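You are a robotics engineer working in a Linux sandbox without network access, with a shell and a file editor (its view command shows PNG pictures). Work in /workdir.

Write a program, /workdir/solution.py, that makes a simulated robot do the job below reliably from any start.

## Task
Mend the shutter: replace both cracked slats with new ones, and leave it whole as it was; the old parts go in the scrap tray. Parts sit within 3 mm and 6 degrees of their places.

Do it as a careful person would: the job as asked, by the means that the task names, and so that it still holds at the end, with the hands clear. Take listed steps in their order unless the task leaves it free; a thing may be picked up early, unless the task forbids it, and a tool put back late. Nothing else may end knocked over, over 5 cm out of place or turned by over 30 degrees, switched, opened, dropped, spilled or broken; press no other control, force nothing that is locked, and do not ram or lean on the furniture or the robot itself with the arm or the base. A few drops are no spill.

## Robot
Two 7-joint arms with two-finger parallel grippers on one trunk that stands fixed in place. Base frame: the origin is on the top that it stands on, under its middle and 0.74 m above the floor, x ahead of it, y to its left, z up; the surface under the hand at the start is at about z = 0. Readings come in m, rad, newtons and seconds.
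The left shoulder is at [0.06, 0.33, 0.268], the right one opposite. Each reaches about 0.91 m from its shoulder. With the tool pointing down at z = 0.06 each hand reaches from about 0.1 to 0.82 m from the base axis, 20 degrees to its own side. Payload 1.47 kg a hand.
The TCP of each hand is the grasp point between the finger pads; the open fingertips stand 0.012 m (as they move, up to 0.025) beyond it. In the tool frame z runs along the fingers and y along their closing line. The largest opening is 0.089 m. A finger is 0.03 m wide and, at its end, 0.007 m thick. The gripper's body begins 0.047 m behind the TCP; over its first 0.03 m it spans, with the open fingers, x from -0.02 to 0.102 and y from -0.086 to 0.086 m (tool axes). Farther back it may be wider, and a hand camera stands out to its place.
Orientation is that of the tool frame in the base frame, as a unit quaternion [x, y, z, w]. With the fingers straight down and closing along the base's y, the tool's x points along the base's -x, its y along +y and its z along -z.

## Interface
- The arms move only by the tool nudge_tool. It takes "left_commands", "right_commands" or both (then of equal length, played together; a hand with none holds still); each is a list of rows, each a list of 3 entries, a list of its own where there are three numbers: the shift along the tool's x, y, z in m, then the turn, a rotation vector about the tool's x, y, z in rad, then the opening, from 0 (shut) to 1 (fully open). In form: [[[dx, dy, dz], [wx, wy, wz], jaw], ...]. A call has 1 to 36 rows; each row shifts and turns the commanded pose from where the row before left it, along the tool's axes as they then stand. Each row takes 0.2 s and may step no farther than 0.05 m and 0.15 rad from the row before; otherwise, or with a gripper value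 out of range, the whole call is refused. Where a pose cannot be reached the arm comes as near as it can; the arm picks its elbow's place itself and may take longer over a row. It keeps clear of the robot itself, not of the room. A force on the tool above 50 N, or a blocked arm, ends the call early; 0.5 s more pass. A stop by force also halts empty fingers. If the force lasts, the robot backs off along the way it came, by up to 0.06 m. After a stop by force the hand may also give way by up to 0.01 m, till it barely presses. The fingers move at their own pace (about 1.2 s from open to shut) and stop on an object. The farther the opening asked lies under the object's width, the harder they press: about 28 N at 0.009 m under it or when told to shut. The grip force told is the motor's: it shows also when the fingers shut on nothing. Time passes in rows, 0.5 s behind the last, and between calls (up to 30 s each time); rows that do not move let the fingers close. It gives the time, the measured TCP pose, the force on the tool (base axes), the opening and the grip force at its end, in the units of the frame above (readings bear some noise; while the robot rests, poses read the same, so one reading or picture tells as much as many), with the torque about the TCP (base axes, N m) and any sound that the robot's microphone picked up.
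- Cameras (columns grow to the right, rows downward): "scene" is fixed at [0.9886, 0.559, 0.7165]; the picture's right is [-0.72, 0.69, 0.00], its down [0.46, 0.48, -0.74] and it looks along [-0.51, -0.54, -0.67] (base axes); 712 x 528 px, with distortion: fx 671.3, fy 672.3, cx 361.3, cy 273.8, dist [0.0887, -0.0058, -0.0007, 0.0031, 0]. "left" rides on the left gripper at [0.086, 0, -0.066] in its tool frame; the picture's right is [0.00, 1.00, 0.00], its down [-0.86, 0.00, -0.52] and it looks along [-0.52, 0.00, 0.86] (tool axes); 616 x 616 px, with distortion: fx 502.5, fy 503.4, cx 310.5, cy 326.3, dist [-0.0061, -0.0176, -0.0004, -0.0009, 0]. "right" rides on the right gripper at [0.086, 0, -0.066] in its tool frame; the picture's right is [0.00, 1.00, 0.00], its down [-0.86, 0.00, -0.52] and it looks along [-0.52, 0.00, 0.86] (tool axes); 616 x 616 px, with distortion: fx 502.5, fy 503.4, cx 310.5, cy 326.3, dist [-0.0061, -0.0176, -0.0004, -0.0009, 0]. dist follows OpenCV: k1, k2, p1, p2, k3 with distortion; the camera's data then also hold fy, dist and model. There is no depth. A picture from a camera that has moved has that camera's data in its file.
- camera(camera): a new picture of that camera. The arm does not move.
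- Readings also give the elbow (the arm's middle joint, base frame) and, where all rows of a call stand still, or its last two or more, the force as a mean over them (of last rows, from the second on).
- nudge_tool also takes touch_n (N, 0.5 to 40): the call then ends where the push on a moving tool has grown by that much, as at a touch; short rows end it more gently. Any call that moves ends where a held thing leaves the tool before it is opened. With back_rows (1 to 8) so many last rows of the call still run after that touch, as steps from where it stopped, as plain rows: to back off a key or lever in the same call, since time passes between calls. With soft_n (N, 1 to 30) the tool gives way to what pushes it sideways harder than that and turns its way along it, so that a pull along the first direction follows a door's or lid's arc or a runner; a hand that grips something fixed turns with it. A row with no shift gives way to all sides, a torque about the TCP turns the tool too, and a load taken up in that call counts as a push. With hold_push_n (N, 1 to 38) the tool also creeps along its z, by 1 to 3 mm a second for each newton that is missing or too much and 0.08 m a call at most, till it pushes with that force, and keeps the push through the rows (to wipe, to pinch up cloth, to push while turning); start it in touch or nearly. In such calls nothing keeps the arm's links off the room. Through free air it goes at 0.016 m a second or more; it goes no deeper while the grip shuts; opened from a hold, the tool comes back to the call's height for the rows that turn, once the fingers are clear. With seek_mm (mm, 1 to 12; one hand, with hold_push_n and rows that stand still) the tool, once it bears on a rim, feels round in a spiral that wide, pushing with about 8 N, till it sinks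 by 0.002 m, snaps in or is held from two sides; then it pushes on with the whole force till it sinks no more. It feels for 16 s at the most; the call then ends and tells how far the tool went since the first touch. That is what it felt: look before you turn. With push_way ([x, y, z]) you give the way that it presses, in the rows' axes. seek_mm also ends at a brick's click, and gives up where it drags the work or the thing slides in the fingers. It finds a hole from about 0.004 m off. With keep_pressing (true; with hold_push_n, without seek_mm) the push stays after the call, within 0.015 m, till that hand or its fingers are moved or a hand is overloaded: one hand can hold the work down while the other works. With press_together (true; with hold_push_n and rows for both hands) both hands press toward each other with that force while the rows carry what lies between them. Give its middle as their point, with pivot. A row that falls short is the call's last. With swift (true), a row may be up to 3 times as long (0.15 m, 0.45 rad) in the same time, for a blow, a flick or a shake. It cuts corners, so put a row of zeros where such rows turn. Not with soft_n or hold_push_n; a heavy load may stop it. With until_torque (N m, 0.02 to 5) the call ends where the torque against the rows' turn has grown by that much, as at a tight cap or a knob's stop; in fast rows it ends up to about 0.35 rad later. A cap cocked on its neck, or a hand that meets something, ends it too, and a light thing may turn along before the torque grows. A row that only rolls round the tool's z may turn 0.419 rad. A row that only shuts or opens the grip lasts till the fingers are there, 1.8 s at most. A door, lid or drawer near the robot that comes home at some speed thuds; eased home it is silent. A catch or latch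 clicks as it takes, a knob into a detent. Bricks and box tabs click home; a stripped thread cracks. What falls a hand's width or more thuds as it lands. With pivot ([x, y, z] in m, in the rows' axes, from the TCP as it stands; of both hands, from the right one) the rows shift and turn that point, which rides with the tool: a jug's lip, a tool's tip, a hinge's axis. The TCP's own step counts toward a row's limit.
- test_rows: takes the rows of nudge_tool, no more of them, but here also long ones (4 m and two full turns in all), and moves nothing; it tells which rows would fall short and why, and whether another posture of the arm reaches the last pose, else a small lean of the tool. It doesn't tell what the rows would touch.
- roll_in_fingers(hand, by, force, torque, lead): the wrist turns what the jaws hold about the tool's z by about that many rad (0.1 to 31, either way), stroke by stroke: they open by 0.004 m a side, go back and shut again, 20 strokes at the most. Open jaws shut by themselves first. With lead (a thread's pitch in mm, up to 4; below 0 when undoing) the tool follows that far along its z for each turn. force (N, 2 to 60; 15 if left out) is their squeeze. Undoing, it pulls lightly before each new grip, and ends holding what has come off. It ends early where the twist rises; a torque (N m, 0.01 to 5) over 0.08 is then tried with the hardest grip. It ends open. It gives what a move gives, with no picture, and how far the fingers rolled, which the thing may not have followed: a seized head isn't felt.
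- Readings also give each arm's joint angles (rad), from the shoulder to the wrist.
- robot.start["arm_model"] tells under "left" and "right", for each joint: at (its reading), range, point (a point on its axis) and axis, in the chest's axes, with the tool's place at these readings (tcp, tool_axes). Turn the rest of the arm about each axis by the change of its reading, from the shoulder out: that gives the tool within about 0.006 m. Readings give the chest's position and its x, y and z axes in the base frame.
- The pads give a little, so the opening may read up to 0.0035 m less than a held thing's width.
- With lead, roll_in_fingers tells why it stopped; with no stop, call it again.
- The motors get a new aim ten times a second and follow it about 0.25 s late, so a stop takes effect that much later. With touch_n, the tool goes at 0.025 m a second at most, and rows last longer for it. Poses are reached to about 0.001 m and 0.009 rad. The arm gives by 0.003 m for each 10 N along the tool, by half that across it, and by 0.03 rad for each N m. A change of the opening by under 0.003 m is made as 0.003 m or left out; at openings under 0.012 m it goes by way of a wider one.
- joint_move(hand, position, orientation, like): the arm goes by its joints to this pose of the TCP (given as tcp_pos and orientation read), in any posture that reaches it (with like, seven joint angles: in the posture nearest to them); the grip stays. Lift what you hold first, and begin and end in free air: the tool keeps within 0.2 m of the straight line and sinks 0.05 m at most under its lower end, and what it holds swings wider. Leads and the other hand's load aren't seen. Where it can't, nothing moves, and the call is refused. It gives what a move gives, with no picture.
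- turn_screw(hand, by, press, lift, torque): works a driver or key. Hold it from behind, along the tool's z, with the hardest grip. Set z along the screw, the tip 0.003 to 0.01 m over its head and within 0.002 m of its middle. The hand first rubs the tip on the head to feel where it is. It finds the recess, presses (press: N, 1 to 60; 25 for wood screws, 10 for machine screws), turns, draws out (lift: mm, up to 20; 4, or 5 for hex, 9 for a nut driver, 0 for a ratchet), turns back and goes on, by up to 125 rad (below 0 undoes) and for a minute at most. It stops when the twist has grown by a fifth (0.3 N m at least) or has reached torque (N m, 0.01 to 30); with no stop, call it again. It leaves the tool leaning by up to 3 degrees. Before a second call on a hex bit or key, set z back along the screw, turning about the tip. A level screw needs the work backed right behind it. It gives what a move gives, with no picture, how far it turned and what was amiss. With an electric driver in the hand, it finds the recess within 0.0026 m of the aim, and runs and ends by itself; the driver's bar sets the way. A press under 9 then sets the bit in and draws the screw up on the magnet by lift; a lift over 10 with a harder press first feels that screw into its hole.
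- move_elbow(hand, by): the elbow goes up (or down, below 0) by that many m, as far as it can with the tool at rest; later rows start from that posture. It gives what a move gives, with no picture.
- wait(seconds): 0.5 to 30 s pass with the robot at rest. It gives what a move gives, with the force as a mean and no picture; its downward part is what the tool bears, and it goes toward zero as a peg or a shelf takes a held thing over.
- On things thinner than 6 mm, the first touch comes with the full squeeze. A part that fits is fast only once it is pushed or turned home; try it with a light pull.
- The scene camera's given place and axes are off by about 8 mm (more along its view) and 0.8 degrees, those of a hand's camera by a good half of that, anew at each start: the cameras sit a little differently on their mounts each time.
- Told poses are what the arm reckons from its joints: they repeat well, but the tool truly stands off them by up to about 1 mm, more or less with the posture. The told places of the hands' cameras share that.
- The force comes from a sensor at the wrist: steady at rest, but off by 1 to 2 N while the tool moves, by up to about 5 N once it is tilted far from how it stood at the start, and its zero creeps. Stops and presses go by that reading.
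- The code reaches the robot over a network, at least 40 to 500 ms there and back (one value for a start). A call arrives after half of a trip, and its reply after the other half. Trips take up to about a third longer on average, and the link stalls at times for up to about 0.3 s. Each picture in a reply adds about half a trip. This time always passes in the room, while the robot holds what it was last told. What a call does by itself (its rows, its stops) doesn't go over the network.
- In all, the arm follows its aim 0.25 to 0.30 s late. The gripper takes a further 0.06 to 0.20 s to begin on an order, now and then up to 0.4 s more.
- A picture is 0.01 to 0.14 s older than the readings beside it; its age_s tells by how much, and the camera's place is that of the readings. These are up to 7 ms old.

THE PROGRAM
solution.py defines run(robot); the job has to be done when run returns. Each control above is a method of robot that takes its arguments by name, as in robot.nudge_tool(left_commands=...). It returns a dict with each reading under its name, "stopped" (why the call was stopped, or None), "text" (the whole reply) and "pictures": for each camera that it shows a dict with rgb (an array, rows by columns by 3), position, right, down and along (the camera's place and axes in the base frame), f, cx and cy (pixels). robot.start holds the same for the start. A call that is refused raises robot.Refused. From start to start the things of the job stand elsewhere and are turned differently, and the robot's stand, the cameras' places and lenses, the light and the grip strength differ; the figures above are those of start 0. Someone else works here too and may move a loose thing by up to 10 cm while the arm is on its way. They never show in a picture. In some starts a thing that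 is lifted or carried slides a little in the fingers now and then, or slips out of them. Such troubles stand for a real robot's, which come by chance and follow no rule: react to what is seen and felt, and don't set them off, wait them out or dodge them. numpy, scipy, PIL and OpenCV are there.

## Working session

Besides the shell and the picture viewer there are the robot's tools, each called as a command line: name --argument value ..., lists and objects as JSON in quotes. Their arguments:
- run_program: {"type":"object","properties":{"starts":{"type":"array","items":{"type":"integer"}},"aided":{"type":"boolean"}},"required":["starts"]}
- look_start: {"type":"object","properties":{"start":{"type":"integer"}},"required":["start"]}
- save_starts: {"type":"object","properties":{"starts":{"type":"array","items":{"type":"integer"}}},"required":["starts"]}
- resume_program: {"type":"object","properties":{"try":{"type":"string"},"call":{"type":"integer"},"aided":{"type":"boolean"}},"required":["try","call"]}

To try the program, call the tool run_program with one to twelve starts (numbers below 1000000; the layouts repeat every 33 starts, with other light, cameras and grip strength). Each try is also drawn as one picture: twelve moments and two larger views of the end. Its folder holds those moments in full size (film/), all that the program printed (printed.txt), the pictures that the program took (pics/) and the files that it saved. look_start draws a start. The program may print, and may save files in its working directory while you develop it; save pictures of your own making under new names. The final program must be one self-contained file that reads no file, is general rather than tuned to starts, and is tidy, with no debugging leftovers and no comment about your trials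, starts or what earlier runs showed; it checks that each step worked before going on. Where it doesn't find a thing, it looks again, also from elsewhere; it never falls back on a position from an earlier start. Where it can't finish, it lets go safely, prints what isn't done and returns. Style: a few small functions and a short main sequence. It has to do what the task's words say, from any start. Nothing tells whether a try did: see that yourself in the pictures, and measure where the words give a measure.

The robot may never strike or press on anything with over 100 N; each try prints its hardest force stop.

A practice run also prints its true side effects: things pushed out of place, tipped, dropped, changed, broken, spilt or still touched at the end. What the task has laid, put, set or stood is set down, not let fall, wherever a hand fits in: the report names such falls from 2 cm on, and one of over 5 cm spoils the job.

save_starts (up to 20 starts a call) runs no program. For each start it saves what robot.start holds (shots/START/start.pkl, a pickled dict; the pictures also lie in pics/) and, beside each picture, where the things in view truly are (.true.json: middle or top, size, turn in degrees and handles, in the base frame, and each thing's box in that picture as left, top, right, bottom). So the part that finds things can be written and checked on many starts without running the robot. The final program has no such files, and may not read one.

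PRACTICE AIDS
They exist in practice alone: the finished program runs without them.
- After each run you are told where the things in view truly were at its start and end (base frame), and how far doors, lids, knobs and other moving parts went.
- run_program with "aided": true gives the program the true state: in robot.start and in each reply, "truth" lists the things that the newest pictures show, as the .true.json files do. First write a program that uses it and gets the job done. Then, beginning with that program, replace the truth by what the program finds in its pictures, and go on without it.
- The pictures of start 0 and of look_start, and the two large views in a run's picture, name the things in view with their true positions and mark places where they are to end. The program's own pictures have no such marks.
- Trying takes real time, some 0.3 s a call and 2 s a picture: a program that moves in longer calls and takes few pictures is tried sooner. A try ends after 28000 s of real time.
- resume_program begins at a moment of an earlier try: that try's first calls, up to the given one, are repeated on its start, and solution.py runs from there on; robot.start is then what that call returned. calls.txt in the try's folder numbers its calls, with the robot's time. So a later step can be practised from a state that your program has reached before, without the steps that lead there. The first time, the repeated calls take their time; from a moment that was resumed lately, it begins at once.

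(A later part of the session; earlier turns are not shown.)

```bash
cd /workdir && cat > ev <<'EOF'
#!/bin/bash
# events around drops
for d in /workdir/runs/$1; do echo "== $(basename $d)"; awk '
/TRUE/ && /slat|strip/ {t=$0; next}
/TRUE/ && /leaflet|tub|shorts/ {if (last!=prev) print "  " last; prev=last; lf=$0; next}
/^ *[0-9]+ [lr] / {last=$1" "$2" "$4" "$5" "$6" "$7}
/# plan -1.[0-9]* \[-?0\. +-?0\. / {next}
/# in / { if ($0 ~ /\[/) {gsub(/\[|\]/," "); printf "in(%.1f %.1f %.1f) ", $3,$4,$5}; next}
/TROUBLE the part slipped/ {next}
/DROP|TROUBLE|# scan|# plan|STOP [^Tt]|STOP th[^e]|regrasp>grip/ { if ($0 ~ /# scan/ && t) {print t; t=""}; print; next}
END {print lf}' $d/log.txt | sed 's/, /,/g; s/  */ /g; s/\[ /[/g' | cut -c1-${2:-150}; done
EOF
./ev '016*'
```

```text
== 016_start10
 69 l fit_slat>fetch_upright>fetch>go p=[0.5167,0.4901,0.1533]
 # plan -1.600 [0. 0. 0.1 -0. 0. 0. ] 0.023
in(1.1 -0.6 1.4) # plan -1.600 [0. -0. 0.1 -0. 0. -0. ] 0.023
in(0.8 -0.3 2.0) in(-0.4 0.2 2.6) # plan -1.600 [0. 0. 1.5 0. -0. 0. ] 0.040
in(-0.7 -0.6 1.3) TRUE washing tub [0.165,0.675,0.05] yaw 90.0 tilt 0 [0.0,0.1]
== 016_start12
 50 l t=81 remove_strip>put_down p=[0.5332,0.2712,0.0491] f=[-0.2,0.3,-0.1] o=0.0 STOP stopped in row 6 (left hand): the held thing left the tool; the
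 56 l recover>search>scan>look_at>go p=[0.5099,0.3555,0.1888]
 TRUE cover strip [0.494,0.271,0.017] yaw 0.0 tilt 0 [0.01,0.023]
 # scan [0.4939 0.2709 0.0178] ypr=[-179.89 1.94 179.99] 1.568
 DROP scrap_slat>sight_tray>go 1 of 7
 TRUE cracked slat [0.489,0.001,0.05] yaw -89.0 tilt 180 [0.046,0.053]
 # scan [0.4908 -0.0259 0.0366] ypr=[4.36 86.56 -3.99] 0.484
 # scan [0.4757 -0.0385 0.0276] ypr=[-0.98 22.06 1.89] 0.372
 # scan [0.4885 0.0011 0.0488] ypr=[67.11 88.9 -67.13] 0.762
 # plan 2.642 [0. 20. 22. 90. 0. -0.] 0.052
109 l t=168 scrap_slat>put_down>go p=[0.5182,-0.2501,0.0782] f=[1.1,0.8,-0.6] o=0.036 STOP stopped in row 5 (left hand): the arm was blocked (upper ar
 109 l scrap_slat>put_down>go p=[0.5182,-0.2501,0.0782]
 # TROUBLE the left hand was stopped
115 l t=175 scrap_slat>put_down>go p=[0.5133,-0.2548,0.0771] f=[-1.1,-0.8,-1.1] o=0.036 STOP stopped in row 5 (left hand): the arm was blocked (upper 
 # TROUBLE the left hand was stopped
 DROP scrap_slat>sight_tray>go 2 of 4
 TRUE cracked slat [0.495,-0.218,0.018] yaw -91.0 tilt 180 [0.014,0.021]
 # scan [0.4948 -0.2193 0.0144] ypr=[39.32 -88.21 41.02] 1.324
 # scan [0.4946 -0.2177 0.0156] ypr=[-2.55 -86.5 -1.31] 1.552
 # plan -1.600 [0. 0. 0.1 -0. -0. 0. ] 0.023
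in(0.2 -0.4 1.3) TRUE cracked slat [0.496,-0.238,0.022] yaw 89.0 tilt 18 [0.013,0.031]
 # scan [0.4966 -0.2374 0.0208] ypr=[-0.64 -72.13 0.21] 1.102
in(2.2 -0.2 3.6) # plan -1.600 [0. 0. 1.5 -0. 0. -0. ] 0.040
in(0.4 -0.6 0.9) # plan -1.600 [0. 0. 1.5 0. -0. 0. ] 0.040
in(-0.2 -0.4 0.8) TRUE shutter leaflet [0.189,0.044,0.133] yaw 92.0 tilt 0 [0.0,0.265]
== 016_start15
in(0.8 -0.2 11.0) # TROUBLE the slat does not enter its grooves
in(1.2 -0.3 0.9) # plan -1.600 [0. 0. 0.1 -0. -0. 0. ] 0.023
in(0.7 -0.1 1.1) # plan -1.600 [0. 0. 1.5 0. -0. 0. ] 0.040
in(0.4 -0.1 1.5) # plan -1.600 [0. 0. 1.5 -0. -0. 0. ] 0.040
167 l t=270 fit_strip>fetch_upright>fetch>lift>back p=[0.5238,-0.0284,0.0691] f=[-0.1,0.0,0.6] o=0.0 STOP stopped in row 7 (left hand): the held thing
 TRUE cover strip [0.324,0.116,0.066] yaw 45.0 tilt 0 [0.058,0.073]
 # scan [0.496 -0.0562 0.0147] ypr=[45.48 -1.45 -0.19] 1.704
 # plan -1.150 [0. 0. -0.5 -0. -0. 0. ] 0.040
in(0.7 -0.5 7.0) in(-0.0 -0.4 1.5) 
== 016_start4
 71 l fit_slat>fetch_upright>fetch>go p=[0.5177,0.3409,0.1536]
in(0.8 -0.6 2.1) # plan -1.600 [0. -0. 0.1 -0. -0. 0. ] 0.023
in(0.7 -0.4 1.8) # plan -1.600 [0. 0. 1.5 -0. -0. 0. ] 0.040
in(-0.3 -0.3 1.3) # plan -1.600 [0. 0. 1.5 -0. -0. -0. ] 0.040
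in(-0.0 -0.0 1.1) TRUE washing tub [0.165,0.525,0.05] yaw 90.0 tilt 0 [0.0,0.1]
== 016_start6
 22 l t=46 remove_strip>fetch_upright>fetch>lift>back p=[0.5734,0.1004,0.0863] f=[0.0,-0.1,0.0] o=0.0 STOP stopped in row 1 (left hand): the held thin
 # scan [0.5683 0.0663 0.0462] ypr=[90.25 16. -0.08] 0.709
 # plan 1.300 [0. -6.3 -1.6 -16. 0. 0. ] 0.044
 DROP scrap_slat>put_down>go 2 of 4
 TRUE cracked slat [0.505,-0.282,0.018] yaw -86.0 tilt 180 [0.014,0.021]
 # scan [0.504 -0.2816 0.0148] ypr=[179.23 -88.48 175.07] 1.663
 92 l fit_slat>fetch_upright>fetch>go p=[0.5153,0.3927,0.1529]
in(0.5 -0.7 2.2) DROP scrap_slat>sight_tray>go 8 of 9
 TRUE cracked slat [0.501,-0.171,0.014] yaw -90.0 tilt 180 [0.01,0.017]
 # scan [0.5002 -0.17 0.0118] ypr=[-28.37 88.9 28.82] 1.556
 # plan 12
 # TROUBLE the fingers have no room round the part
 TRUE cracked slat [0.502,-0.156,0.013] yaw -90.0 tilt 180 [0.01,0.017]
 # scan [0.5006 -0.1544 0.0117] ypr=[171.06 -89.47 170.84] 1.679
 # plan 3.853 [-0. 20. 22. 90. -0. 0.] 0.046
 # TROUBLE the fingers met something
 # scan [0.501 -0.1546 0.0114] ypr=[-9.06 89.07 9.33] 1.657
 # TROUBLE the fingers have no room round the part
 TRUE cracked slat [0.503,-0.167,0.013] yaw -90.0 tilt 180 [0.01,0.017]
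 # scan [0.5016 -0.1656 0.0123] ypr=[174.29 -87.74 173.72] 1.580
 # plan 12
 # TROUBLE the fingers have no room round the part
 # scan [0.5021 -0.1534 0.012 ] ypr=[-173.7 -87.15 -174.07] 1.668
 # plan 4.244 [0. 20. 22. 90. 0. -0.] 0.052
 # TROUBLE the fingers met something
 TRUE cracked slat [0.505,-0.287,0.018] yaw -86.0 tilt 180 [0.014,0.021]
 # scan [0.5024 -0.1537 0.011 ] ypr=[119.05 -89.36 118.77] 1.658
 # TROUBLE the fingers have no room round the part
 # scan [0.5032 -0.1647 0.0117] ypr=[174.69 -87.82 174.13] 1.645
 # plan 12
 # TROUBLE the fingers have no room round the part
 TRUE cracked slat [0.504,-0.154,0.013] yaw -90.0 tilt 180 [0.01,0.017]
 # scan [0.5032 -0.1525 0.0117] ypr=[-109.42 -89.56 -109.77] 1.679
 # plan 3.539 [-0. 20. 22. 90. -0. 0.] 0.052
236 l t=422 scrap_slat>put_down p=[0.5202,-0.2353,0.063] f=[0.4,-0.2,0.2] o=0.0359 STOP stopped in row 9 (left hand): the arm was blocked (upper arm o
 236 l scrap_slat>put_down p=[0.5202,-0.2353,0.063]
 # plan -1.600 [0. 0. 0.1 -0. 0. -0. ] 0.023
 # TROUBLE the part is caught
 TRUE shutter slat [0.495,0.33,0.036] yaw -75.0 tilt 91 [0.018,0.055]
 # scan [0.4943 0.3313 0.0308] ypr=[0.02 1.14 0.24] 1.059
 # plan -1.600 [0. 0. 0.1 -0. 0. -0. ] 0.023
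in(0.5 -0.3 2.4) # plan -1.600 [0. 0. 1.5 -0. 0. -0. ] 0.040
287 l t=510 fit_strip>fetch_upright>fetch>lift>back p=[0.5329,0.2702,0.0818] f=[0.5,-0.4,0.1] o=0.0 STOP stopped in row 10 (left hand): the held thing
 TRUE cover strip [0.495,0.271,0.017] yaw 0.0 tilt 0 [0.01,0.023]
 # scan [0.4932 0.272 0.017 ] ypr=[179.86 1.72 -179.99] 1.615
 # plan -1.600 [0. 0. 1.5 -0. 0. -0. ] 0.040
in(-0.0 -0.2 2.9) # plan -1.600 [0. -0. 1.5 -0. -0. 0. ] 0.040
in(0.1 0.0 7.9) in(-0.1 -0.7 1.4) 359 l t=640 fit_strip>press p=[0.5741,0.0609,0.0835] f=[-0.1,0.3,1.9] o=0.0 snap STOP stopped in row 19 (left hand):
 TRUE shutter leaflet [0.209,-0.03,0.133] yaw 84.0 tilt 0 [0.0,0.265]
== 016_start7
 DROP remove_strip>go 0 of 12
 TRUE cover strip [0.403,0.064,0.057] yaw 84.0 tilt 2 [0.046,0.069]
 # scan [0.4044 0.0526 0.0288] ypr=[-92.09 61.73 175.4 ] 0.237
 # scan [0.4107 0.0647 0.0396] ypr=[82.3 -59.65 0.07] 0.294
 65 l recover>search>scan>look_at>go p=[0.478,0.3096,0.188]
 # scan [0.389 0.0655 0.0324] ypr=[-96.85 -24.21 -172.86] 0.184
 # scan [0.4683 -0.0433 0.034 ] ypr=[-9.88 -73.06 -3.98] 0.163
 # scan [0.4127 0.0639 0.0466] ypr=[-92.72 51.81 176.12] 0.279
 # scan [0.4073 0.0637 0.0375] ypr=[-100.16 56.47 -177.88] 0.202
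 # scan [0.4604 0.2192 0.0222] ypr=[179.7 23.15 -179.73] 0.153
 TRUE washing tub [0.165,0.575,0.05] yaw 90.0 tilt 0 [0.0,0.1]
```

```bash
cd /workdir && ls && cat vis.py
```

```text
__pycache__
colors.py
dbg.py
devlib.py
devsolution.py
dropsolution.py
dv.py
ev
hv.py
job.py
kin.py
lg
m0.npy
old
pics
runs
sheet.py
shots
solution.py
start0
t1.py
t2.py
t3.py
t4.py
t5.py
t6.py
t7.py
truthlog.py
v
vis.py
import itertools

import cv2
import numpy as np
from numpy.linalg import inv, norm
from scipy.ndimage import gaussian_filter1d, map_coordinates
from scipy.optimize import least_squares
from scipy.spatial.transform import Rotation

RANDOM = np.random.default_rng(0)


# Geometry. A pose is a 4 x 4 matrix; a box is a pair of its middle's pose and its size.

def twist(steps):
    """The pose for a shift and a rotation vector, or for an array of them."""
    steps = np.array(steps, float)
    pose = np.zeros(steps.shape[:-1] + (4, 4))
    pose[..., :3, :3] = Rotation.from_rotvec(steps[..., 3:].copy()).as_matrix()
    pose[..., :3, 3], pose[..., 3, 3] = steps[..., :3], 1
    return pose


def untwist(pose):
    return np.r_[pose[:3, 3], Rotation.from_matrix(pose[:3, :3]).as_rotvec()]


def place(x=0.0, y=0.0, z=0.0, yaw=0.0, roll=0.0, pitch=0.0):
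    return twist(np.r_[x, y, z, Rotation.from_euler("ZXY", [yaw, roll, pitch], degrees=True).as_rotvec()])


def apply(pose, points):
    return np.asarray(points, float) @ pose[:3, :3].T + pose[:3, 3]


def raised(pose, height):
    return place(z=height) @ pose


def levelled(pose):
    """The level pose on the table under this one."""
    return place(*pose[:2, 3], yaw=np.degrees(np.arctan2(pose[1, 0], pose[0, 0])))


def facing(pose, other):
    """A box's pose, turned over as needed to come nearest to the other pose."""
    return max((pose @ turn for turn in HALF_TURNS), key=lambda turned: np.trace(inv(other) @ turned))


def apart(a, b, reach=0.1):
    ends = [(reach, 0, 0), (-reach, 0, 0)]
    return norm(apply(a, ends) - apply(b, ends), axis=1).max()


def ramp(x, zero, one):
    return np.clip((x - zero) / (one - zero), 0, 1)


def lattice(*axes):
    return np.array(list(itertools.product(*axes)), float)


def clearance(points, boxes):
    """How far the nearest of the points stays outside the boxes; below zero inside."""
    return min((np.abs(apply(inv(pose), points)) - np.divide(size, 2)).max(1).min() for pose, size in boxes)


def polyline(corners, pitch):
    stops = [np.linspace(a, b, int(np.ceil(norm(np.subtract(b, a)) / pitch)) + 1)
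             for a, b in zip(corners[:-1], corners[1:])]
    return np.concatenate([np.stack([s[:-1], s[1:]], 1) for s in stops])


def circle(x, y, z, radius, count=16):
    turn = np.linspace(0, -2 * np.pi, count + 1)
    return np.column_stack([x + radius * np.cos(turn), y + radius * np.sin(turn), np.full(count + 1, z)])


def rounded_box(size, radius):
    ball = lattice((0, 1), (0, 1), (0, 1))[1:]
    corner = np.divide(size, 2) - radius + radius * ball / norm(ball, axis=1, keepdims=True)
    return np.concatenate([corner * signs for signs in CORNERS])


CORNERS = lattice((-1, 1), (-1, 1), (-1, 1))
WIRES = np.array([np.linspace(a, b, 12) for a, b in itertools.combinations(CORNERS, 2) if (a != b).sum() == 1])
SURFACE = np.array([p for p in lattice(np.linspace(-1, 1, 12), *[(-1, -0.7, 0.7, 1)] * 2) if abs(p[1:]).max() == 1])
HALF_TURNS = [np.diag([*signs, 1]) for signs in CORNERS if signs.prod() > 0]


# Vision.

class View:
    """One picture, with maps of its colours and the means to project into it."""

    def __init__(self, picture, mount=np.eye(4)):
        self.lens, self.mount = picture, mount
        axes = np.column_stack([picture[name] for name in ("right", "down", "along")])
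        self.told = twist(np.r_[picture["position"], Rotation.from_matrix(axes).as_rotvec()])
        self.eye = self.told[:3, 3]
        rgb = picture["rgb"].astype(np.float32)
        r, g, b = cv2.split(cv2.GaussianBlur(rgb, (0, 0), 0.8) + 1)
        warm, ruddy = (r - b) / (r + b), (r - g) / (r + g)
        self.warm, self.blue = warm, rgb[..., 2] / 255
        self.white = ramp(warm, 0.29, 0.21) * ramp(b, 45, 70)
        self.wood = ramp(warm, 0.21, 0.29) * ramp(ruddy, 0.28, 0.22)
        self.red = ramp(ruddy, 0.22, 0.28) * ramp(warm, 0.75, 0.68)
        fingers = (r < 60) & (warm < 0.33)
        fingers[:int(0.6 * len(fingers))] = False
        self.clear = 1 - cv2.dilate(fingers.astype(np.float32), np.ones((9, 9)))

    def project(self, points, nudge=np.eye(4)):
        local = apply(inv(self.told @ self.mount @ nudge), points)
        x, y = (np.clip(local[..., k] / np.maximum(local[..., 2], 1e-3), -1.2, 1.2) for k in (0, 1))
        k1, k2, p1, p2, k3 = self.lens.get("dist", np.zeros(5))
        rr = x * x + y * y
        scale = 1 + rr * (k1 + rr * (k2 + rr * k3))
        column = x * scale + 2 * p1 * x * y + p2 * (rr + 2 * x * x)
        row = y * scale + p1 * (rr + 2 * y * y) + 2 * p2 * x * y
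        return np.stack([column * self.lens["f"] + self.lens["cx"],
                         row * self.lens.get("fy", self.lens["f"]) + self.lens["cy"]], -1)

    def edges(self, segments, reach, tone):
        """For each segment, the nearby place in the picture where the tone rises across it."""
        a, b, middle = (self.project(p) for p in (segments[:, 0], segments[:, 1], segments.mean(1)))
        along = (b - a) / np.maximum(norm(b - a, axis=1, keepdims=True), 1e-6)
        normal = along[:, ::-1] * (1, -1)
        steps = np.arange(-reach - 2, reach + 2.1, 0.5)
        lines = middle[:, None] + steps[:, None] * normal[:, None]
        seen = sample(self.clear, lines).min(1) > 0.5
        profile = np.mean([sample(getattr(self, tone), lines + k * along[:, None]) for k in (-1, 0, 1)], 0)
        rise = gaussian_filter1d(profile, 1.5, order=1)
        best = (rise * np.exp(-0.5 * (steps / reach) ** 2))[:, 4:-4].argmax(1) + 4
        index = np.arange(len(best))
        best += rise[index[:, None], best[:, None] + (-1, 0, 1)].argmax(1) - 1
        before, peak, after = (rise[index, best + k] for k in (-1, 0, 1))
        sharp = seen & (peak > 0.01) & (peak >= before) & (peak >= after)
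        shift = steps[best] + 0.25 * (after - before) / np.maximum(2 * peak - before - after, 1e-8)
        return seen, sharp, normal, middle + shift[:, None] * normal

    def silhouette(self, pose, hull):
        """The segments of a convex body that make its outline in this view."""
        pixels = self.project(apply(pose, hull))
        order = cv2.convexHull(pixels.astype(np.float32), clockwise=True, returnPoints=False)[:, 0]
        pieces = [np.zeros((0, 2, 3))]
        for a, b in zip(order, np.roll(order, -1)):
            length = norm(pixels[a] - pixels[b])
            if length > 1.5:
                pieces.append(polyline(hull[[a, b]], norm(hull[a] - hull[b]) / min(length / 12, 50)))
        return np.concatenate(pieces)

    def covers(self, pose, size):
        """The mask of the pixels that look at a flat rectangle."""
        camera, (rows, columns) = inv(pose) @ self.told @ self.mount, np.indices(self.warm.shape)
        rays = np.dstack([columns - self.lens["cx"], rows - self.lens["cy"], 0 * rows + self.lens["f"]])
        rays = rays @ camera[:3, :3].T
        hits = camera[:2, 3] - rays[..., :2] * camera[2, 3] / np.minimum(rays[..., 2:], -1e-3)
        return np.float32((np.abs(hits) < np.divide(size, 2)).all(-1))

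    def news(self, board, known):
        """Maps of the white areas and of the edges on the board that the known white boxes do not explain."""
        covered, drawn = np.zeros((2, *self.warm.shape), np.float32)
        for pose, size in known:
            wires = self.project(apply(pose, WIRES * size / 2)).round().astype(np.int32)
            cv2.fillConvexPoly(covered, cv2.convexHull(wires.reshape(-1, 2)), 1)
            cv2.polylines(drawn, list(wires), False, 1, 5)
        inside = self.clear * cv2.erode(np.maximum(self.covers(*board), covered), np.ones((9, 9)))
        wood = np.percentile(np.r_[self.warm[inside * self.wood > 0.9], 0.38], 40)
        pale = ramp(self.warm, wood - 0.05, wood - 0.11)
        slope = np.hypot(*np.gradient(cv2.GaussianBlur(np.log(self.blue + 0.1), (0, 0), 1)))
        crest = slope / (cv2.dilate(slope, np.ones((5, 5))) + 1e-6)
        edge = ramp(slope, 0.008, 0.03) * crest ** 2 * cv2.dilate(pale, np.ones((5, 5))) * (1 - drawn)
        return inside * (pale * (2 - np.maximum(covered, drawn)) - 1), inside * edge


def sample(image, pixels):
    return map_coordinates(image, [pixels[..., 1], pixels[..., 0]], order=1)


def refine(views, outline, pose, slack, reaches=(24, 12, 6, 3), mount_slack=(0,) * 6, tone="blue"):
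    """Moves an outline onto the edges in the views; gives its pose and how many of its pieces fit and show."""
    start, mount = pose, views[0].mount
    x = np.zeros(12)

    def misfit(x):
        moved, nudge = start @ twist(x[:6] * slack), twist(x[6:] * mount_slack)
        return np.concatenate([((v.project(apply(moved, p), nudge) - f) * n).sum(1) for v, p, n, f in hits])

    def cost(x, soft):
        gaps = misfit(x)
        return np.r_[np.sign(gaps) * soft * np.sqrt(np.log1p((gaps / soft) ** 2)), x]

    for reach in reaches:
        hits, wanted = [], 0
        for view in views:
            segments = outline(view, pose)
            seen, sharp, normal, found = view.edges(apply(pose, segments), reach, tone)
            hits.append((view, segments.mean(1)[sharp], normal[sharp], found[sharp]))
            wanted += seen.sum()
            view.mount = mount
        x = least_squares(cost, x, max_nfev=12, args=(reach / 4,)).x
        pose, fitting = start @ twist(x[:6] * slack), (np.abs(misfit(x)) < 1.5).sum()
        for view in views:
            view.mount = mount @ twist(x[6:] * mount_slack)
    return pose, fitting, wanted


def fit(views, outline, guesses, slack, **options):
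    """Refines each guessed pose; gives the best one and the share of the outline that fits there."""
    pose, fitting, wanted = max((refine(views, outline, guess, slack, **options) for guess in guesses),
                                key=lambda result: result[1])
    return pose, fitting / max(wanted, 20)


def match(views, layers, centre, span, yaws, cell):
    """Slides and turns a flat pattern of colours over the table; gives its best pose and score."""
    size = max(np.hypot(abs(x) + dx / 2, abs(y) + dy / 2) for _, _, fields in layers for x, y, dx, dy, _ in fields)
    half, rim = int(span / cell), int(size / cell) + 1
    gx, gy = np.meshgrid(*[np.arange(-half - rim, half + rim + 1) * cell] * 2)
    kx, ky = np.meshgrid(*[np.arange(-rim, rim + 1) * cell] * 2)
    maps = []
    for colour, z, _ in layers:
        pixels = [view.project(apply(centre, np.dstack([gx, gy, np.full_like(gx, z)]))) for view in views]
        seen = sum(sample(v.clear, p) for v, p in zip(views, pixels))
        total = sum(sample(v.clear * (2 * getattr(v, colour) - 1), p) for v, p in zip(views, pixels))
        maps.append(np.float32(total / np.maximum(seen, 1)))
    results = []
    for yaw in yaws:
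        u, v, _ = apply(place(yaw=-yaw), np.dstack([kx, ky, 0 * kx])).transpose(2, 0, 1)
        score = 0
        for image, (_, _, fields) in zip(maps, layers):
            kernel = sum(weight * ramp(abs(u - x), (dx + cell) / 2, (dx - cell) / 2) * cell / dx
                         * ramp(abs(v - y), (dy + cell) / 2, (dy - cell) / 2) * cell / dy
                         for x, y, dx, dy, weight in fields)
            score = score + cv2.matchTemplate(image, np.float32(kernel), cv2.TM_CCORR)
        _, top, _, (column, row) = cv2.minMaxLoc(score)
        results.append((centre @ place((column - half) * cell, (row - half) * cell, yaw=yaw), top))
    return max(results, key=lambda result: result[1])


def evidence(view, area, edge, size, poses):
    """How well a white box at each of the poses explains what is new in a view."""
    normals = np.trunc(SURFACE)
    on_face = np.abs(normals).sum(1) == 1
    turns, middles = poses[:, :3, :3], poses[:, :3, 3]
    pixels = view.project(SURFACE * size / 2 @ turns.transpose(0, 2, 1) + middles[:, None])
    eyes = np.einsum("nji,nj->ni", turns, view.eye - middles)
    facing = np.maximum((eyes / norm(eyes, axis=1, keepdims=True))[:, None] * normals, 0)
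    faces, visible = facing[:, on_face] @ (0, size[2], size[1]) / max(size[1:]), facing[:, ~on_face].any(-1)
    return (4 * (faces * sample(area, pixels[:, on_face])).mean(1)
            + 2 * (visible * sample(edge, pixels[:, ~on_face])).mean(1))


def hunt(views, board, known, size, centre):
    """Finds a loose white part that lies in any attitude round a level pose; gives its pose and score."""
    steps = RANDOM.uniform((-0.13, -0.13, 0.014, -1, -90, -12), (0.13, 0.13, 0.062, 1, 90, 12), (12000, 6))
    steps[:, 3] *= 90 * np.abs(steps[:, 3])
    steps[:, 3:] = Rotation.from_euler("ZYX", steps[:, [3, 5, 4]], degrees=True).as_rotvec()
    poses, news = centre @ twist(steps), [view.news(board, known) for view in views]
    for blur in (10, 5, 2.5, 1.2):
        maps = [[cv2.GaussianBlur(image, (0, 0), blur) for image in pair] for pair in news]
        for _ in range(8):
            scores = np.mean([evidence(view, *pair, size, poses) for view, pair in zip(views, maps)], 0)
            bottoms = poses[:, 2, 3] - np.abs(poses[:, 2, :3]) @ size / 2
            scores -= 50 * np.maximum(np.abs(bottoms - 0.033) - 0.027, 0)
            best = poses[np.argsort(-scores)[:100]]
            spread = blur * np.array([0.0015, 0.0005, 0.0005, 0.08, 0.006, 0.006]) * RANDOM.lognormal(0, 0.8, (900, 6))
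            poses = np.concatenate([best, np.repeat(best, 9, 0) @ twist(RANDOM.normal(0, spread))])
    return poses[0], scores.max()
```

```bash
cd /workdir && sed -n 1,340p job.py
```

```text
from vis import *
def note(*a, **k): pass
def dump(*a, **k): pass


# The work. The shutter's frame has x along the slats, y along the strips and z = 0 on the table.
# A part's frame has x along it and y the way that the fingers close on it.

BOARD_Z, FRAME_Z, CARRY_Z = 0.010, 0.046, 0.064
PEG_X, PEG_Y, HOLE = 0.089, 0.11, 0.0037
GROOVES = np.linspace(-0.1, 0.1, 6)
SLAT_SEATS = [place(0, y, 0.030, roll=-35) for y in GROOVES]
STRIP_SEATS = {side: place(side * PEG_X, 0, 0.0525, yaw=90) for side in (1, -1)}
STRIP_SPOTS = {1: place(0.155, 0, 0.0165, yaw=90), -1: place(0.008, 0.21, 0.0165)}
TRAY_SPOTS = [place(0, y, 0.0175, roll=-90) for y in (-0.021, 0.021)]
RACK_SPOTS = [place(0.01, y, 0.032) for y in (0.33, 0.27)]

BOARD = (place(0.018, 0, BOARD_Z), (0.308, 0.83))
FRAME = ([(place(side * 0.096, 0, 0.028), (0.038, 0.34, 0.036)) for side in (1, -1)]
         + [(place(0, side * 0.147, 0.028), (0.154, 0.046, 0.036)) for side in (1, -1)])
FIXTURES = ([(place(z=-0.04), (2, 2, 0.1)), (place(-0.3, 0, 0.01), (0.28, 0.9, 0.02))]
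            + [(place(x, y, 0.05), (0.006, 0.006, 0.01)) for x, y in lattice((PEG_X, -PEG_X), (PEG_Y, -PEG_Y))]
            + [(place(x, y, 0.014), (0.03, 0.03, 0.008)) for x, y in lattice((0.112, -0.112), (0.167, -0.167))]
            + [(place(x, 0.3, 0.019), (0.014, 0.11, 0.018)) for x in (-0.055, 0.075)])
TRAY = ([(place(z=0.004), (0.22, 0.12, 0.02))]
        + [(place(side * 0.1085, 0, 0.0225), (0.004, 0.12, 0.025)) for side in (1, -1)]
        + [(place(0, side * 0.0585, 0.0225), (0.22, 0.004, 0.025)) for side in (1, -1)])


class Part:
    """A loose white part. Its state is 'seated', 'lying', 'found' (just now), 'held' or 'lost'."""

    holes = ()

    def __init__(self, seat=None):
        self.seat, self.state = seat, "lying" if seat is None else "seated"
        self.pose, self.held, self.tries, self.misses = None, None, 0, 0

    def outline(self, view, pose):
        holes = [polyline(circle(x, 0, self.size[2] / 2, HOLE, 24), 1) for x in self.holes]
        return np.concatenate([view.silhouette(pose, rounded_box(self.size, self.radius)), *holes])

    def upright(self):
        """Whether the fingers hold the part the way that it has to be set in."""
        return abs(self.held[1, 1]) > 0.7

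    def lowest(self, pose):
        return apply(pose, CORNERS * self.size / 2)[:, 2].min()


class Slat(Part):
    size, radius, grasp = np.array([0.168, 0.007, 0.036]), 0.0028, place(0.02, 0, 0.022, roll=180)


class Strip(Part):
    size, radius, grasp = np.array([0.27, 0.024, 0.013]), 0.0007, place(0.04, 0, 0.0205, roll=180)
    holes = (PEG_Y, -PEG_Y)


def stile_edges(view, pose, side):
    pieces = []
    for y in (PEG_Y, -PEG_Y):
        peg = [circle(side * PEG_X, y, z, r) for z, r in ((FRAME_Z, 0.003), (0.054, 0.003), (0.055, 0.002))]
        pieces.append(view.silhouette(pose, np.vstack(peg))[:, ::-1])
    notch = [(0.077, -0.0049), (0.0852, -0.0049), (0.0852, 0.0049), (0.077, 0.0049)]
    for y in GROOVES + 0.0112:
        pieces.append(polyline([(side * a, y + b, FRAME_Z) for a, b in notch[::-side]], 0.003))
        pieces.append(polyline([(side * 0.077, y - b, FRAME_Z) for b in (0.008, 0.032)[::side]], 0.006))
    return pieces


def cover_edges(side):
    top = FRAME_Z + Strip.size[2]
    return ([polyline(circle(side * PEG_X, y, top, HOLE), 1) for y in Strip.holes]
            + [polyline([(side * 0.077, y, top) for y in (0.12, -0.12)[::side]], 0.01)])


def shutter_outline(covered, bare):
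    """The shutter's outline, with a strip on the covered sides and none on the bare ones."""
    def outline(view, pose):
        eye = apply(inv(pose), view.eye)
        rim = np.array([(0.115 * x, 0.17 * y, FRAME_Z) for x, y in ((1, -1), (1, 1), (-1, 1), (-1, -1), (1, -1))])
        pieces = [polyline([a, b], 0.01) for a, b in zip(rim[:-1], rim[1:]) if np.cross(b - a, eye - a)[2] > 0]
        pieces += [piece for side in covered for piece in cover_edges(side)]
        return np.concatenate(pieces + [piece for side in bare for piece in stile_edges(view, pose, side)])
    return outline


def tray_outline(view, pose):
    corners = lattice((0.102, -0.102), (0.052, -0.052), (BOARD_Z, 0.035))
    return view.silhouette(pose, np.vstack([circle(*corner, 0.008) for corner in corners]))


def ring(length, width, band, weight):
    return ([(0, side * (width + band) / 2, length, band, weight * 0.35) for side in (1, -1)]
            + [(side * (length + band) / 2, 0, band, width, weight * 0.15) for side in (1, -1)])


FRAME_LOOK = [("white", FRAME_Z, ring(0.17, 0.27, 0.03, 0.4) + ring(0.23, 0.34, 0.02, -0.4))]
TRAY_LOOK = [("red", 0.03, [(0, 0, 0.22, 0.12, 0.5)] + ring(0.226, 0.126, 0.015, -0.5))]
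BOARD_LOOK = [("white", FRAME_Z, ring(0.17, 0.27, 0.03, 0.4)),
              ("red", 0.02, [(0.01, -0.31, 0.18, 0.08, 0.15)]),
              ("wood", BOARD_Z, [(0, 0.21, 0.26, 0.04, 0.1), (0, -0.21, 0.26, 0.04, 0.1),
                                 (0.155, 0, 0.03, 0.8, 0.15), (0, 0.385, 0.28, 0.04, 0.1)])]


# The arms. The left one does the work; the right one holds the frame down and helps to regrasp.

OPEN = 0.089
SHOULDER = np.array([0.06, 0.33, 0.268])
PARK = place(0.38, -0.50, 0.33, yaw=135, roll=180)
POSTURES = {"left": [0.75, -0.1, -0.4, 2.0, 0.0, 1.2, 0.2], "right": [0.6, -0.6, -0.6, 2.0, -0.4, 1.5, -2.3]}


class Trouble(Exception):
    """A step did not work out."""


class Missing(Trouble):
    """A part is nowhere to be seen."""


def check(condition, why):
    if not condition:
        raise Trouble(why)


def reachable(tool):
    x, y, z = apply(inv(tool), SHOULDER) + (0, 0, 0.247)
    return np.hypot(np.hypot(x, y) - 0.076, z) < 0.64


def tips(opening):
    """How far the fingertips stand beyond the TCP."""
    return 0.0245 - 0.0125 * (opening / OPEN) ** 2


def hand_points(shut, wide):
    """Points in the tool's frame that the gripper passes while it closes from one opening to another."""
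    layers = [(tips(shut), 0.007), (tips(shut) - 0.006, 0.0135), (0.008, 0.0135), (-0.01, 0.014)]
    profile = [(y, z) for z, thick in layers for y in np.arange(wide / 2 + thick, shut / 2 + 0.001, -0.002)]
    profile += [(wide / 2 + 0.02, -0.025), (wide / 2 + 0.045, -0.047)]
    fingers = [(x, side * y, z) for x, side in lattice(np.linspace(-0.015, 0.015, 5), (1, -1)) for y, z in profile]
    return np.vstack([fingers, lattice((0.05, 0.1), (-0.03, 0.03), (-0.047,))])


class Arm:
    def __init__(self, robot, hand):
        self.robot, self.hand, self.mount = robot, hand, np.eye(4)
        self.width, self.holding, self.heard = OPEN, False, ""
        self.read(robot.start)

    def read(self, reply):
        turn = Rotation.from_quat(reply[self.hand + "_orientation"]).as_rotvec()
        self.pose = twist(np.r_[reply[self.hand + "_tcp_pos"], turn])
        self.opening, self.stopped = reply[self.hand + "_opening"], reply["stopped"]
        self.heard += str(reply.get("heard", ""))

    def send(self, steps, **options):
        rows = [[step[:3], step[3:], self.width / OPEN] for step in np.array(steps, float).tolist()]
        for first in range(0, len(rows), 36):
            self.read(self.robot.nudge_tool(**{self.hand + "_commands": rows[first:first + 36]}, **options))
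            if self.holding and self.opening < 0.003:
                self.holding = False
                raise Trouble("the part slipped out of the fingers")
            if self.stopped:
                break

    def move(self, goal, step=0.035, **options):
        way = untwist(inv(self.pose) @ goal)
        count = int(max(norm(way[:3]) / step, norm(way[3:]) / 0.14)) + 1
        stops = twist(np.linspace(np.zeros(6), way, count + 1))
        self.send([untwist(inv(a) @ b) for a, b in zip(stops[:-1], stops[1:])], **options)

    def go(self, goal, step=0.035, within=0.003):
        """Moves through free air, and corrects until the tool is close to the goal."""
        for _ in range(4):
            self.move(goal, step)
            check(not self.stopped or "left the tool" in self.stopped, f"the {self.hand} hand was stopped")
            if apart(self.pose, goal) < within:
                return
        check(apart(self.pose, goal) < 0.01, f"the {self.hand} hand does not reach its place")

    def back(self, distance, step=0.02, **options):
        self.move(self.pose @ place(z=-distance), step, **options)

    def rise(self, height):
        self.move(raised(self.pose, max(height - self.pose[2, 3], 0)))

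    def unwind(self, goal):
        """Goes to a pose by the joints, into a posture that leaves the wrist room to turn."""
        turn = Rotation.from_matrix(goal[:3, :3]).as_quat().tolist()
        try:
            self.read(self.robot.joint_move(hand=self.hand, position=goal[:3, 3].tolist(), orientation=turn,
                                            like=POSTURES[self.hand]))
        except self.robot.Refused:
            self.go(goal)

    def jaws(self, width):
        self.width, self.holding = min(width, OPEN), False
        self.send([np.zeros(6)])

    def grip(self, size):
        self.jaws(0)
        self.holding = -0.0035 < self.opening - size < 0.0012
        check(self.holding, "the fingers missed the part")

    def let_go(self):
        """Sets down whatever the fingers hold, frees them and rises."""
        loaded, self.holding = self.holding, False
        if loaded:
            self.move(raised(self.pose, 0.02 - self.pose[2, 3]), 0.005, touch_n=3)
        self.jaws(max(self.opening + 0.012, self.width))
        self.back(0.03)
        self.rise(0.15)

    def look(self):
        return View(self.robot.camera(camera=self.hand)["pictures"][self.hand], self.mount)

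    def look_at(self, target, count=3):
        """Views of a level pose from several sides, as far as they are in reach."""
        tools = [target @ place(z=0.03, roll=roll, pitch=-15) @ place(0.06, 0, 0.17, roll=180)
                 for roll in (0, -28, 28, -14, 14, -42, 42, -52)]
        views = []
        for tool in [tool for tool in tools if reachable(tool)][:count]:
            self.width = self.width and OPEN
            self.go(tool)
            views.append(self.look())
        return views


class Job:
    def __init__(self, robot):
        self.robot, self.arm, self.helper = robot, Arm(robot, "left"), Arm(robot, "right")
        self.strips = {side: Strip(seat) for side, seat in STRIP_SEATS.items()}
        self.slats, self.spares = [Slat(seat) for seat in SLAT_SEATS], [Slat(), Slat()]
        self.parts = [*self.strips.values(), *self.slats, *self.spares]
        self.shutter = self.tray = None

    # Seeing.

    def over(self, x, y, z, yaw=0, roll=0):
        return self.shutter @ place(x, y, z, roll=roll) @ place(yaw=yaw, roll=180)

    def whites(self, without):
        """The frame and the parts as boxes, but for one part."""
        return ([(self.shutter @ pose, size) for pose, size in FRAME]
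                + [(part.pose, part.size) for part in self.parts if part is not without])

    def obstacles(self, without):
        return ([(self.shutter @ pose, size) for pose, size in FIXTURES]
                + [(self.tray @ pose, size) for pose, size in TRAY] + self.whites(without))

    def set_shutter(self, pose):
        self.shutter = pose
        for part in self.parts:
            if part.state == "seated":
                part.pose = pose @ part.seat

    def survey(self):
        """Finds the shutter and the tray, calibrates the hand's camera and gives the cracked slats."""
        self.helper.unwind(PARK)
        views = [View(picture) for picture in self.robot.start["pictures"].values()]
        for _ in range(3):
            self.shutter, score = match(views, BOARD_LOOK, place(0.45), 0.4, range(-180, 180, 3), 0.008)
            note("coarse", self.shutter, score)
            self.arm.unwind(self.over(0.03, 0.07, 0.3))
            views = []
            for spot in ((0, -0.07, 0.26, -90), (0.03, 0, 0.26), (0.03, 0.12, 0.2, 0, -35), (0, 0.07, 0.26, 90)):
                self.arm.go(self.over(*spot))
                views.append(self.arm.look())
            pose, _ = match(views, FRAME_LOOK, self.shutter, 0.04, range(-4, 5), 0.002)
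            pose, quality = fit(views, shutter_outline((1, -1), ()), [pose], (0.01, 0.01, 0.001, 0.001, 0.001, 0.03),
                                reaches=(20, 10, 5, 3, 3), mount_slack=(0.005,) * 3 + (0.01,) * 3)
            note("survey", pose, quality, untwist(views[0].mount) * 1000)
            if quality > 0.7:
                break
            views.append(View(self.robot.camera(camera="scene")["pictures"]["scene"]))
        check(quality > 0.7, "the shutter is not to be seen")
        self.arm.mount, self.tray = views[0].mount, pose @ place(0.01, -0.31)
        self.set_shutter(pose)
        for slat, spot in zip(self.spares, RACK_SPOTS):
            slat.pose = pose @ spot
        marks = self.marks(views[0])
        return [self.slats[k] for k in sorted(np.argsort(marks)[-2:])]

    def marks(self, view):
        """For each seat, the share of its slat's upper face that is not white."""
        face = lattice(np.linspace(-0.06, 0.06, 60), [-Slat.size[1] / 2], np.linspace(-0.006, 0.012, 12))
        marks = [1 - sample(view.white, view.project(apply(self.shutter @ seat, face))).mean() for seat in SLAT_SEATS]
        note("marks", np.round(marks, 2))
        return marks

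    def sight_shutter(self, view, sides=(1, -1)):
        covered = [side for side in sides if self.strips[side].state == "seated"]
        outline = shutter_outline(covered, set(sides) - set(covered))
        pose, quality = fit([view], outline, [self.shutter], (0.004, 0.004, 0.001, 0.002, 0.002, 0.015),
                            reaches=(16, 8, 3))
        note("shutter", pose, quality)
        check(quality > 0.5, "the shutter is not where it was")
        self.set_shutter(pose)

    def sight_tray(self):
        """Looks at the tray, from farther off if need be; gives the view."""
        for height in (0.1, 0.17, 0.24):
            self.arm.go(self.tray @ place(0.02, 0.03 + 0.7 * height, height, roll=145))
            view = self.arm.look()
            guesses = [self.tray, match([view], TRAY_LOOK, self.tray, 0.12, range(-40, 41, 2), 0.003)[0]]
            pose, quality = fit([view], tray_outline, guesses, (0.01, 0.01, 0.001, 0.002, 0.002, 0.1), tone="red")
            note("tray", pose, quality)
            if quality > 0.3:
                self.tray = levelled(pose)
            if quality > 0.6:
                return view
        raise Trouble("the scrap tray is not to be seen")

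    def sight_gripped(self, part, view, guess):
        """The pose of a part between the fingers of either hand, where it may have slid."""
        slack = (0.004, 0.001, 0.004, 0.01, 0.05, 0.01) if abs(guess[2, 2]) > 0.7 else (0.004, 0.003, 0.001) + (0.03,) * 3
        pose, quality = fit([view], part.outline, [guess @ place(x) for x in (0, 0.008, -0.008, 0.016, -0.016)], slack)
        note("held", np.round(untwist(inv(guess) @ pose) * ([1000] * 3 + [57.3] * 3), 2), quality)
        check(quality > 0.5, "the part is not to be seen in the fingers")
        return pose

    def sight_held(self, part, view):
        part.held = inv(self.sight_gripped(part, view, self.arm.pose @ inv(part.held))) @ self.arm.pose

    def sight_lying(self, part):
        """Looks for the part where it was left, and searches for it if it is not there."""
        upward = np.abs(part.pose[2, :3]) > 0.7
        slack = np.r_[np.where(upward, 0.001, 0.01), 0.03, np.where(upward[1:], 0.05, 0.003)]
        pose, quality = fit([self.arm.look()], part.outline, [part.pose], slack)
        note("lying", pose, quality)
        if quality > 0.75:
            part.pose, part.state = pose, "found"
        else:
            self.search(part)

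    def scan(self, part, guess):
        """Searches round a guessed pose from several sides; gives the best pose and its score."""
```

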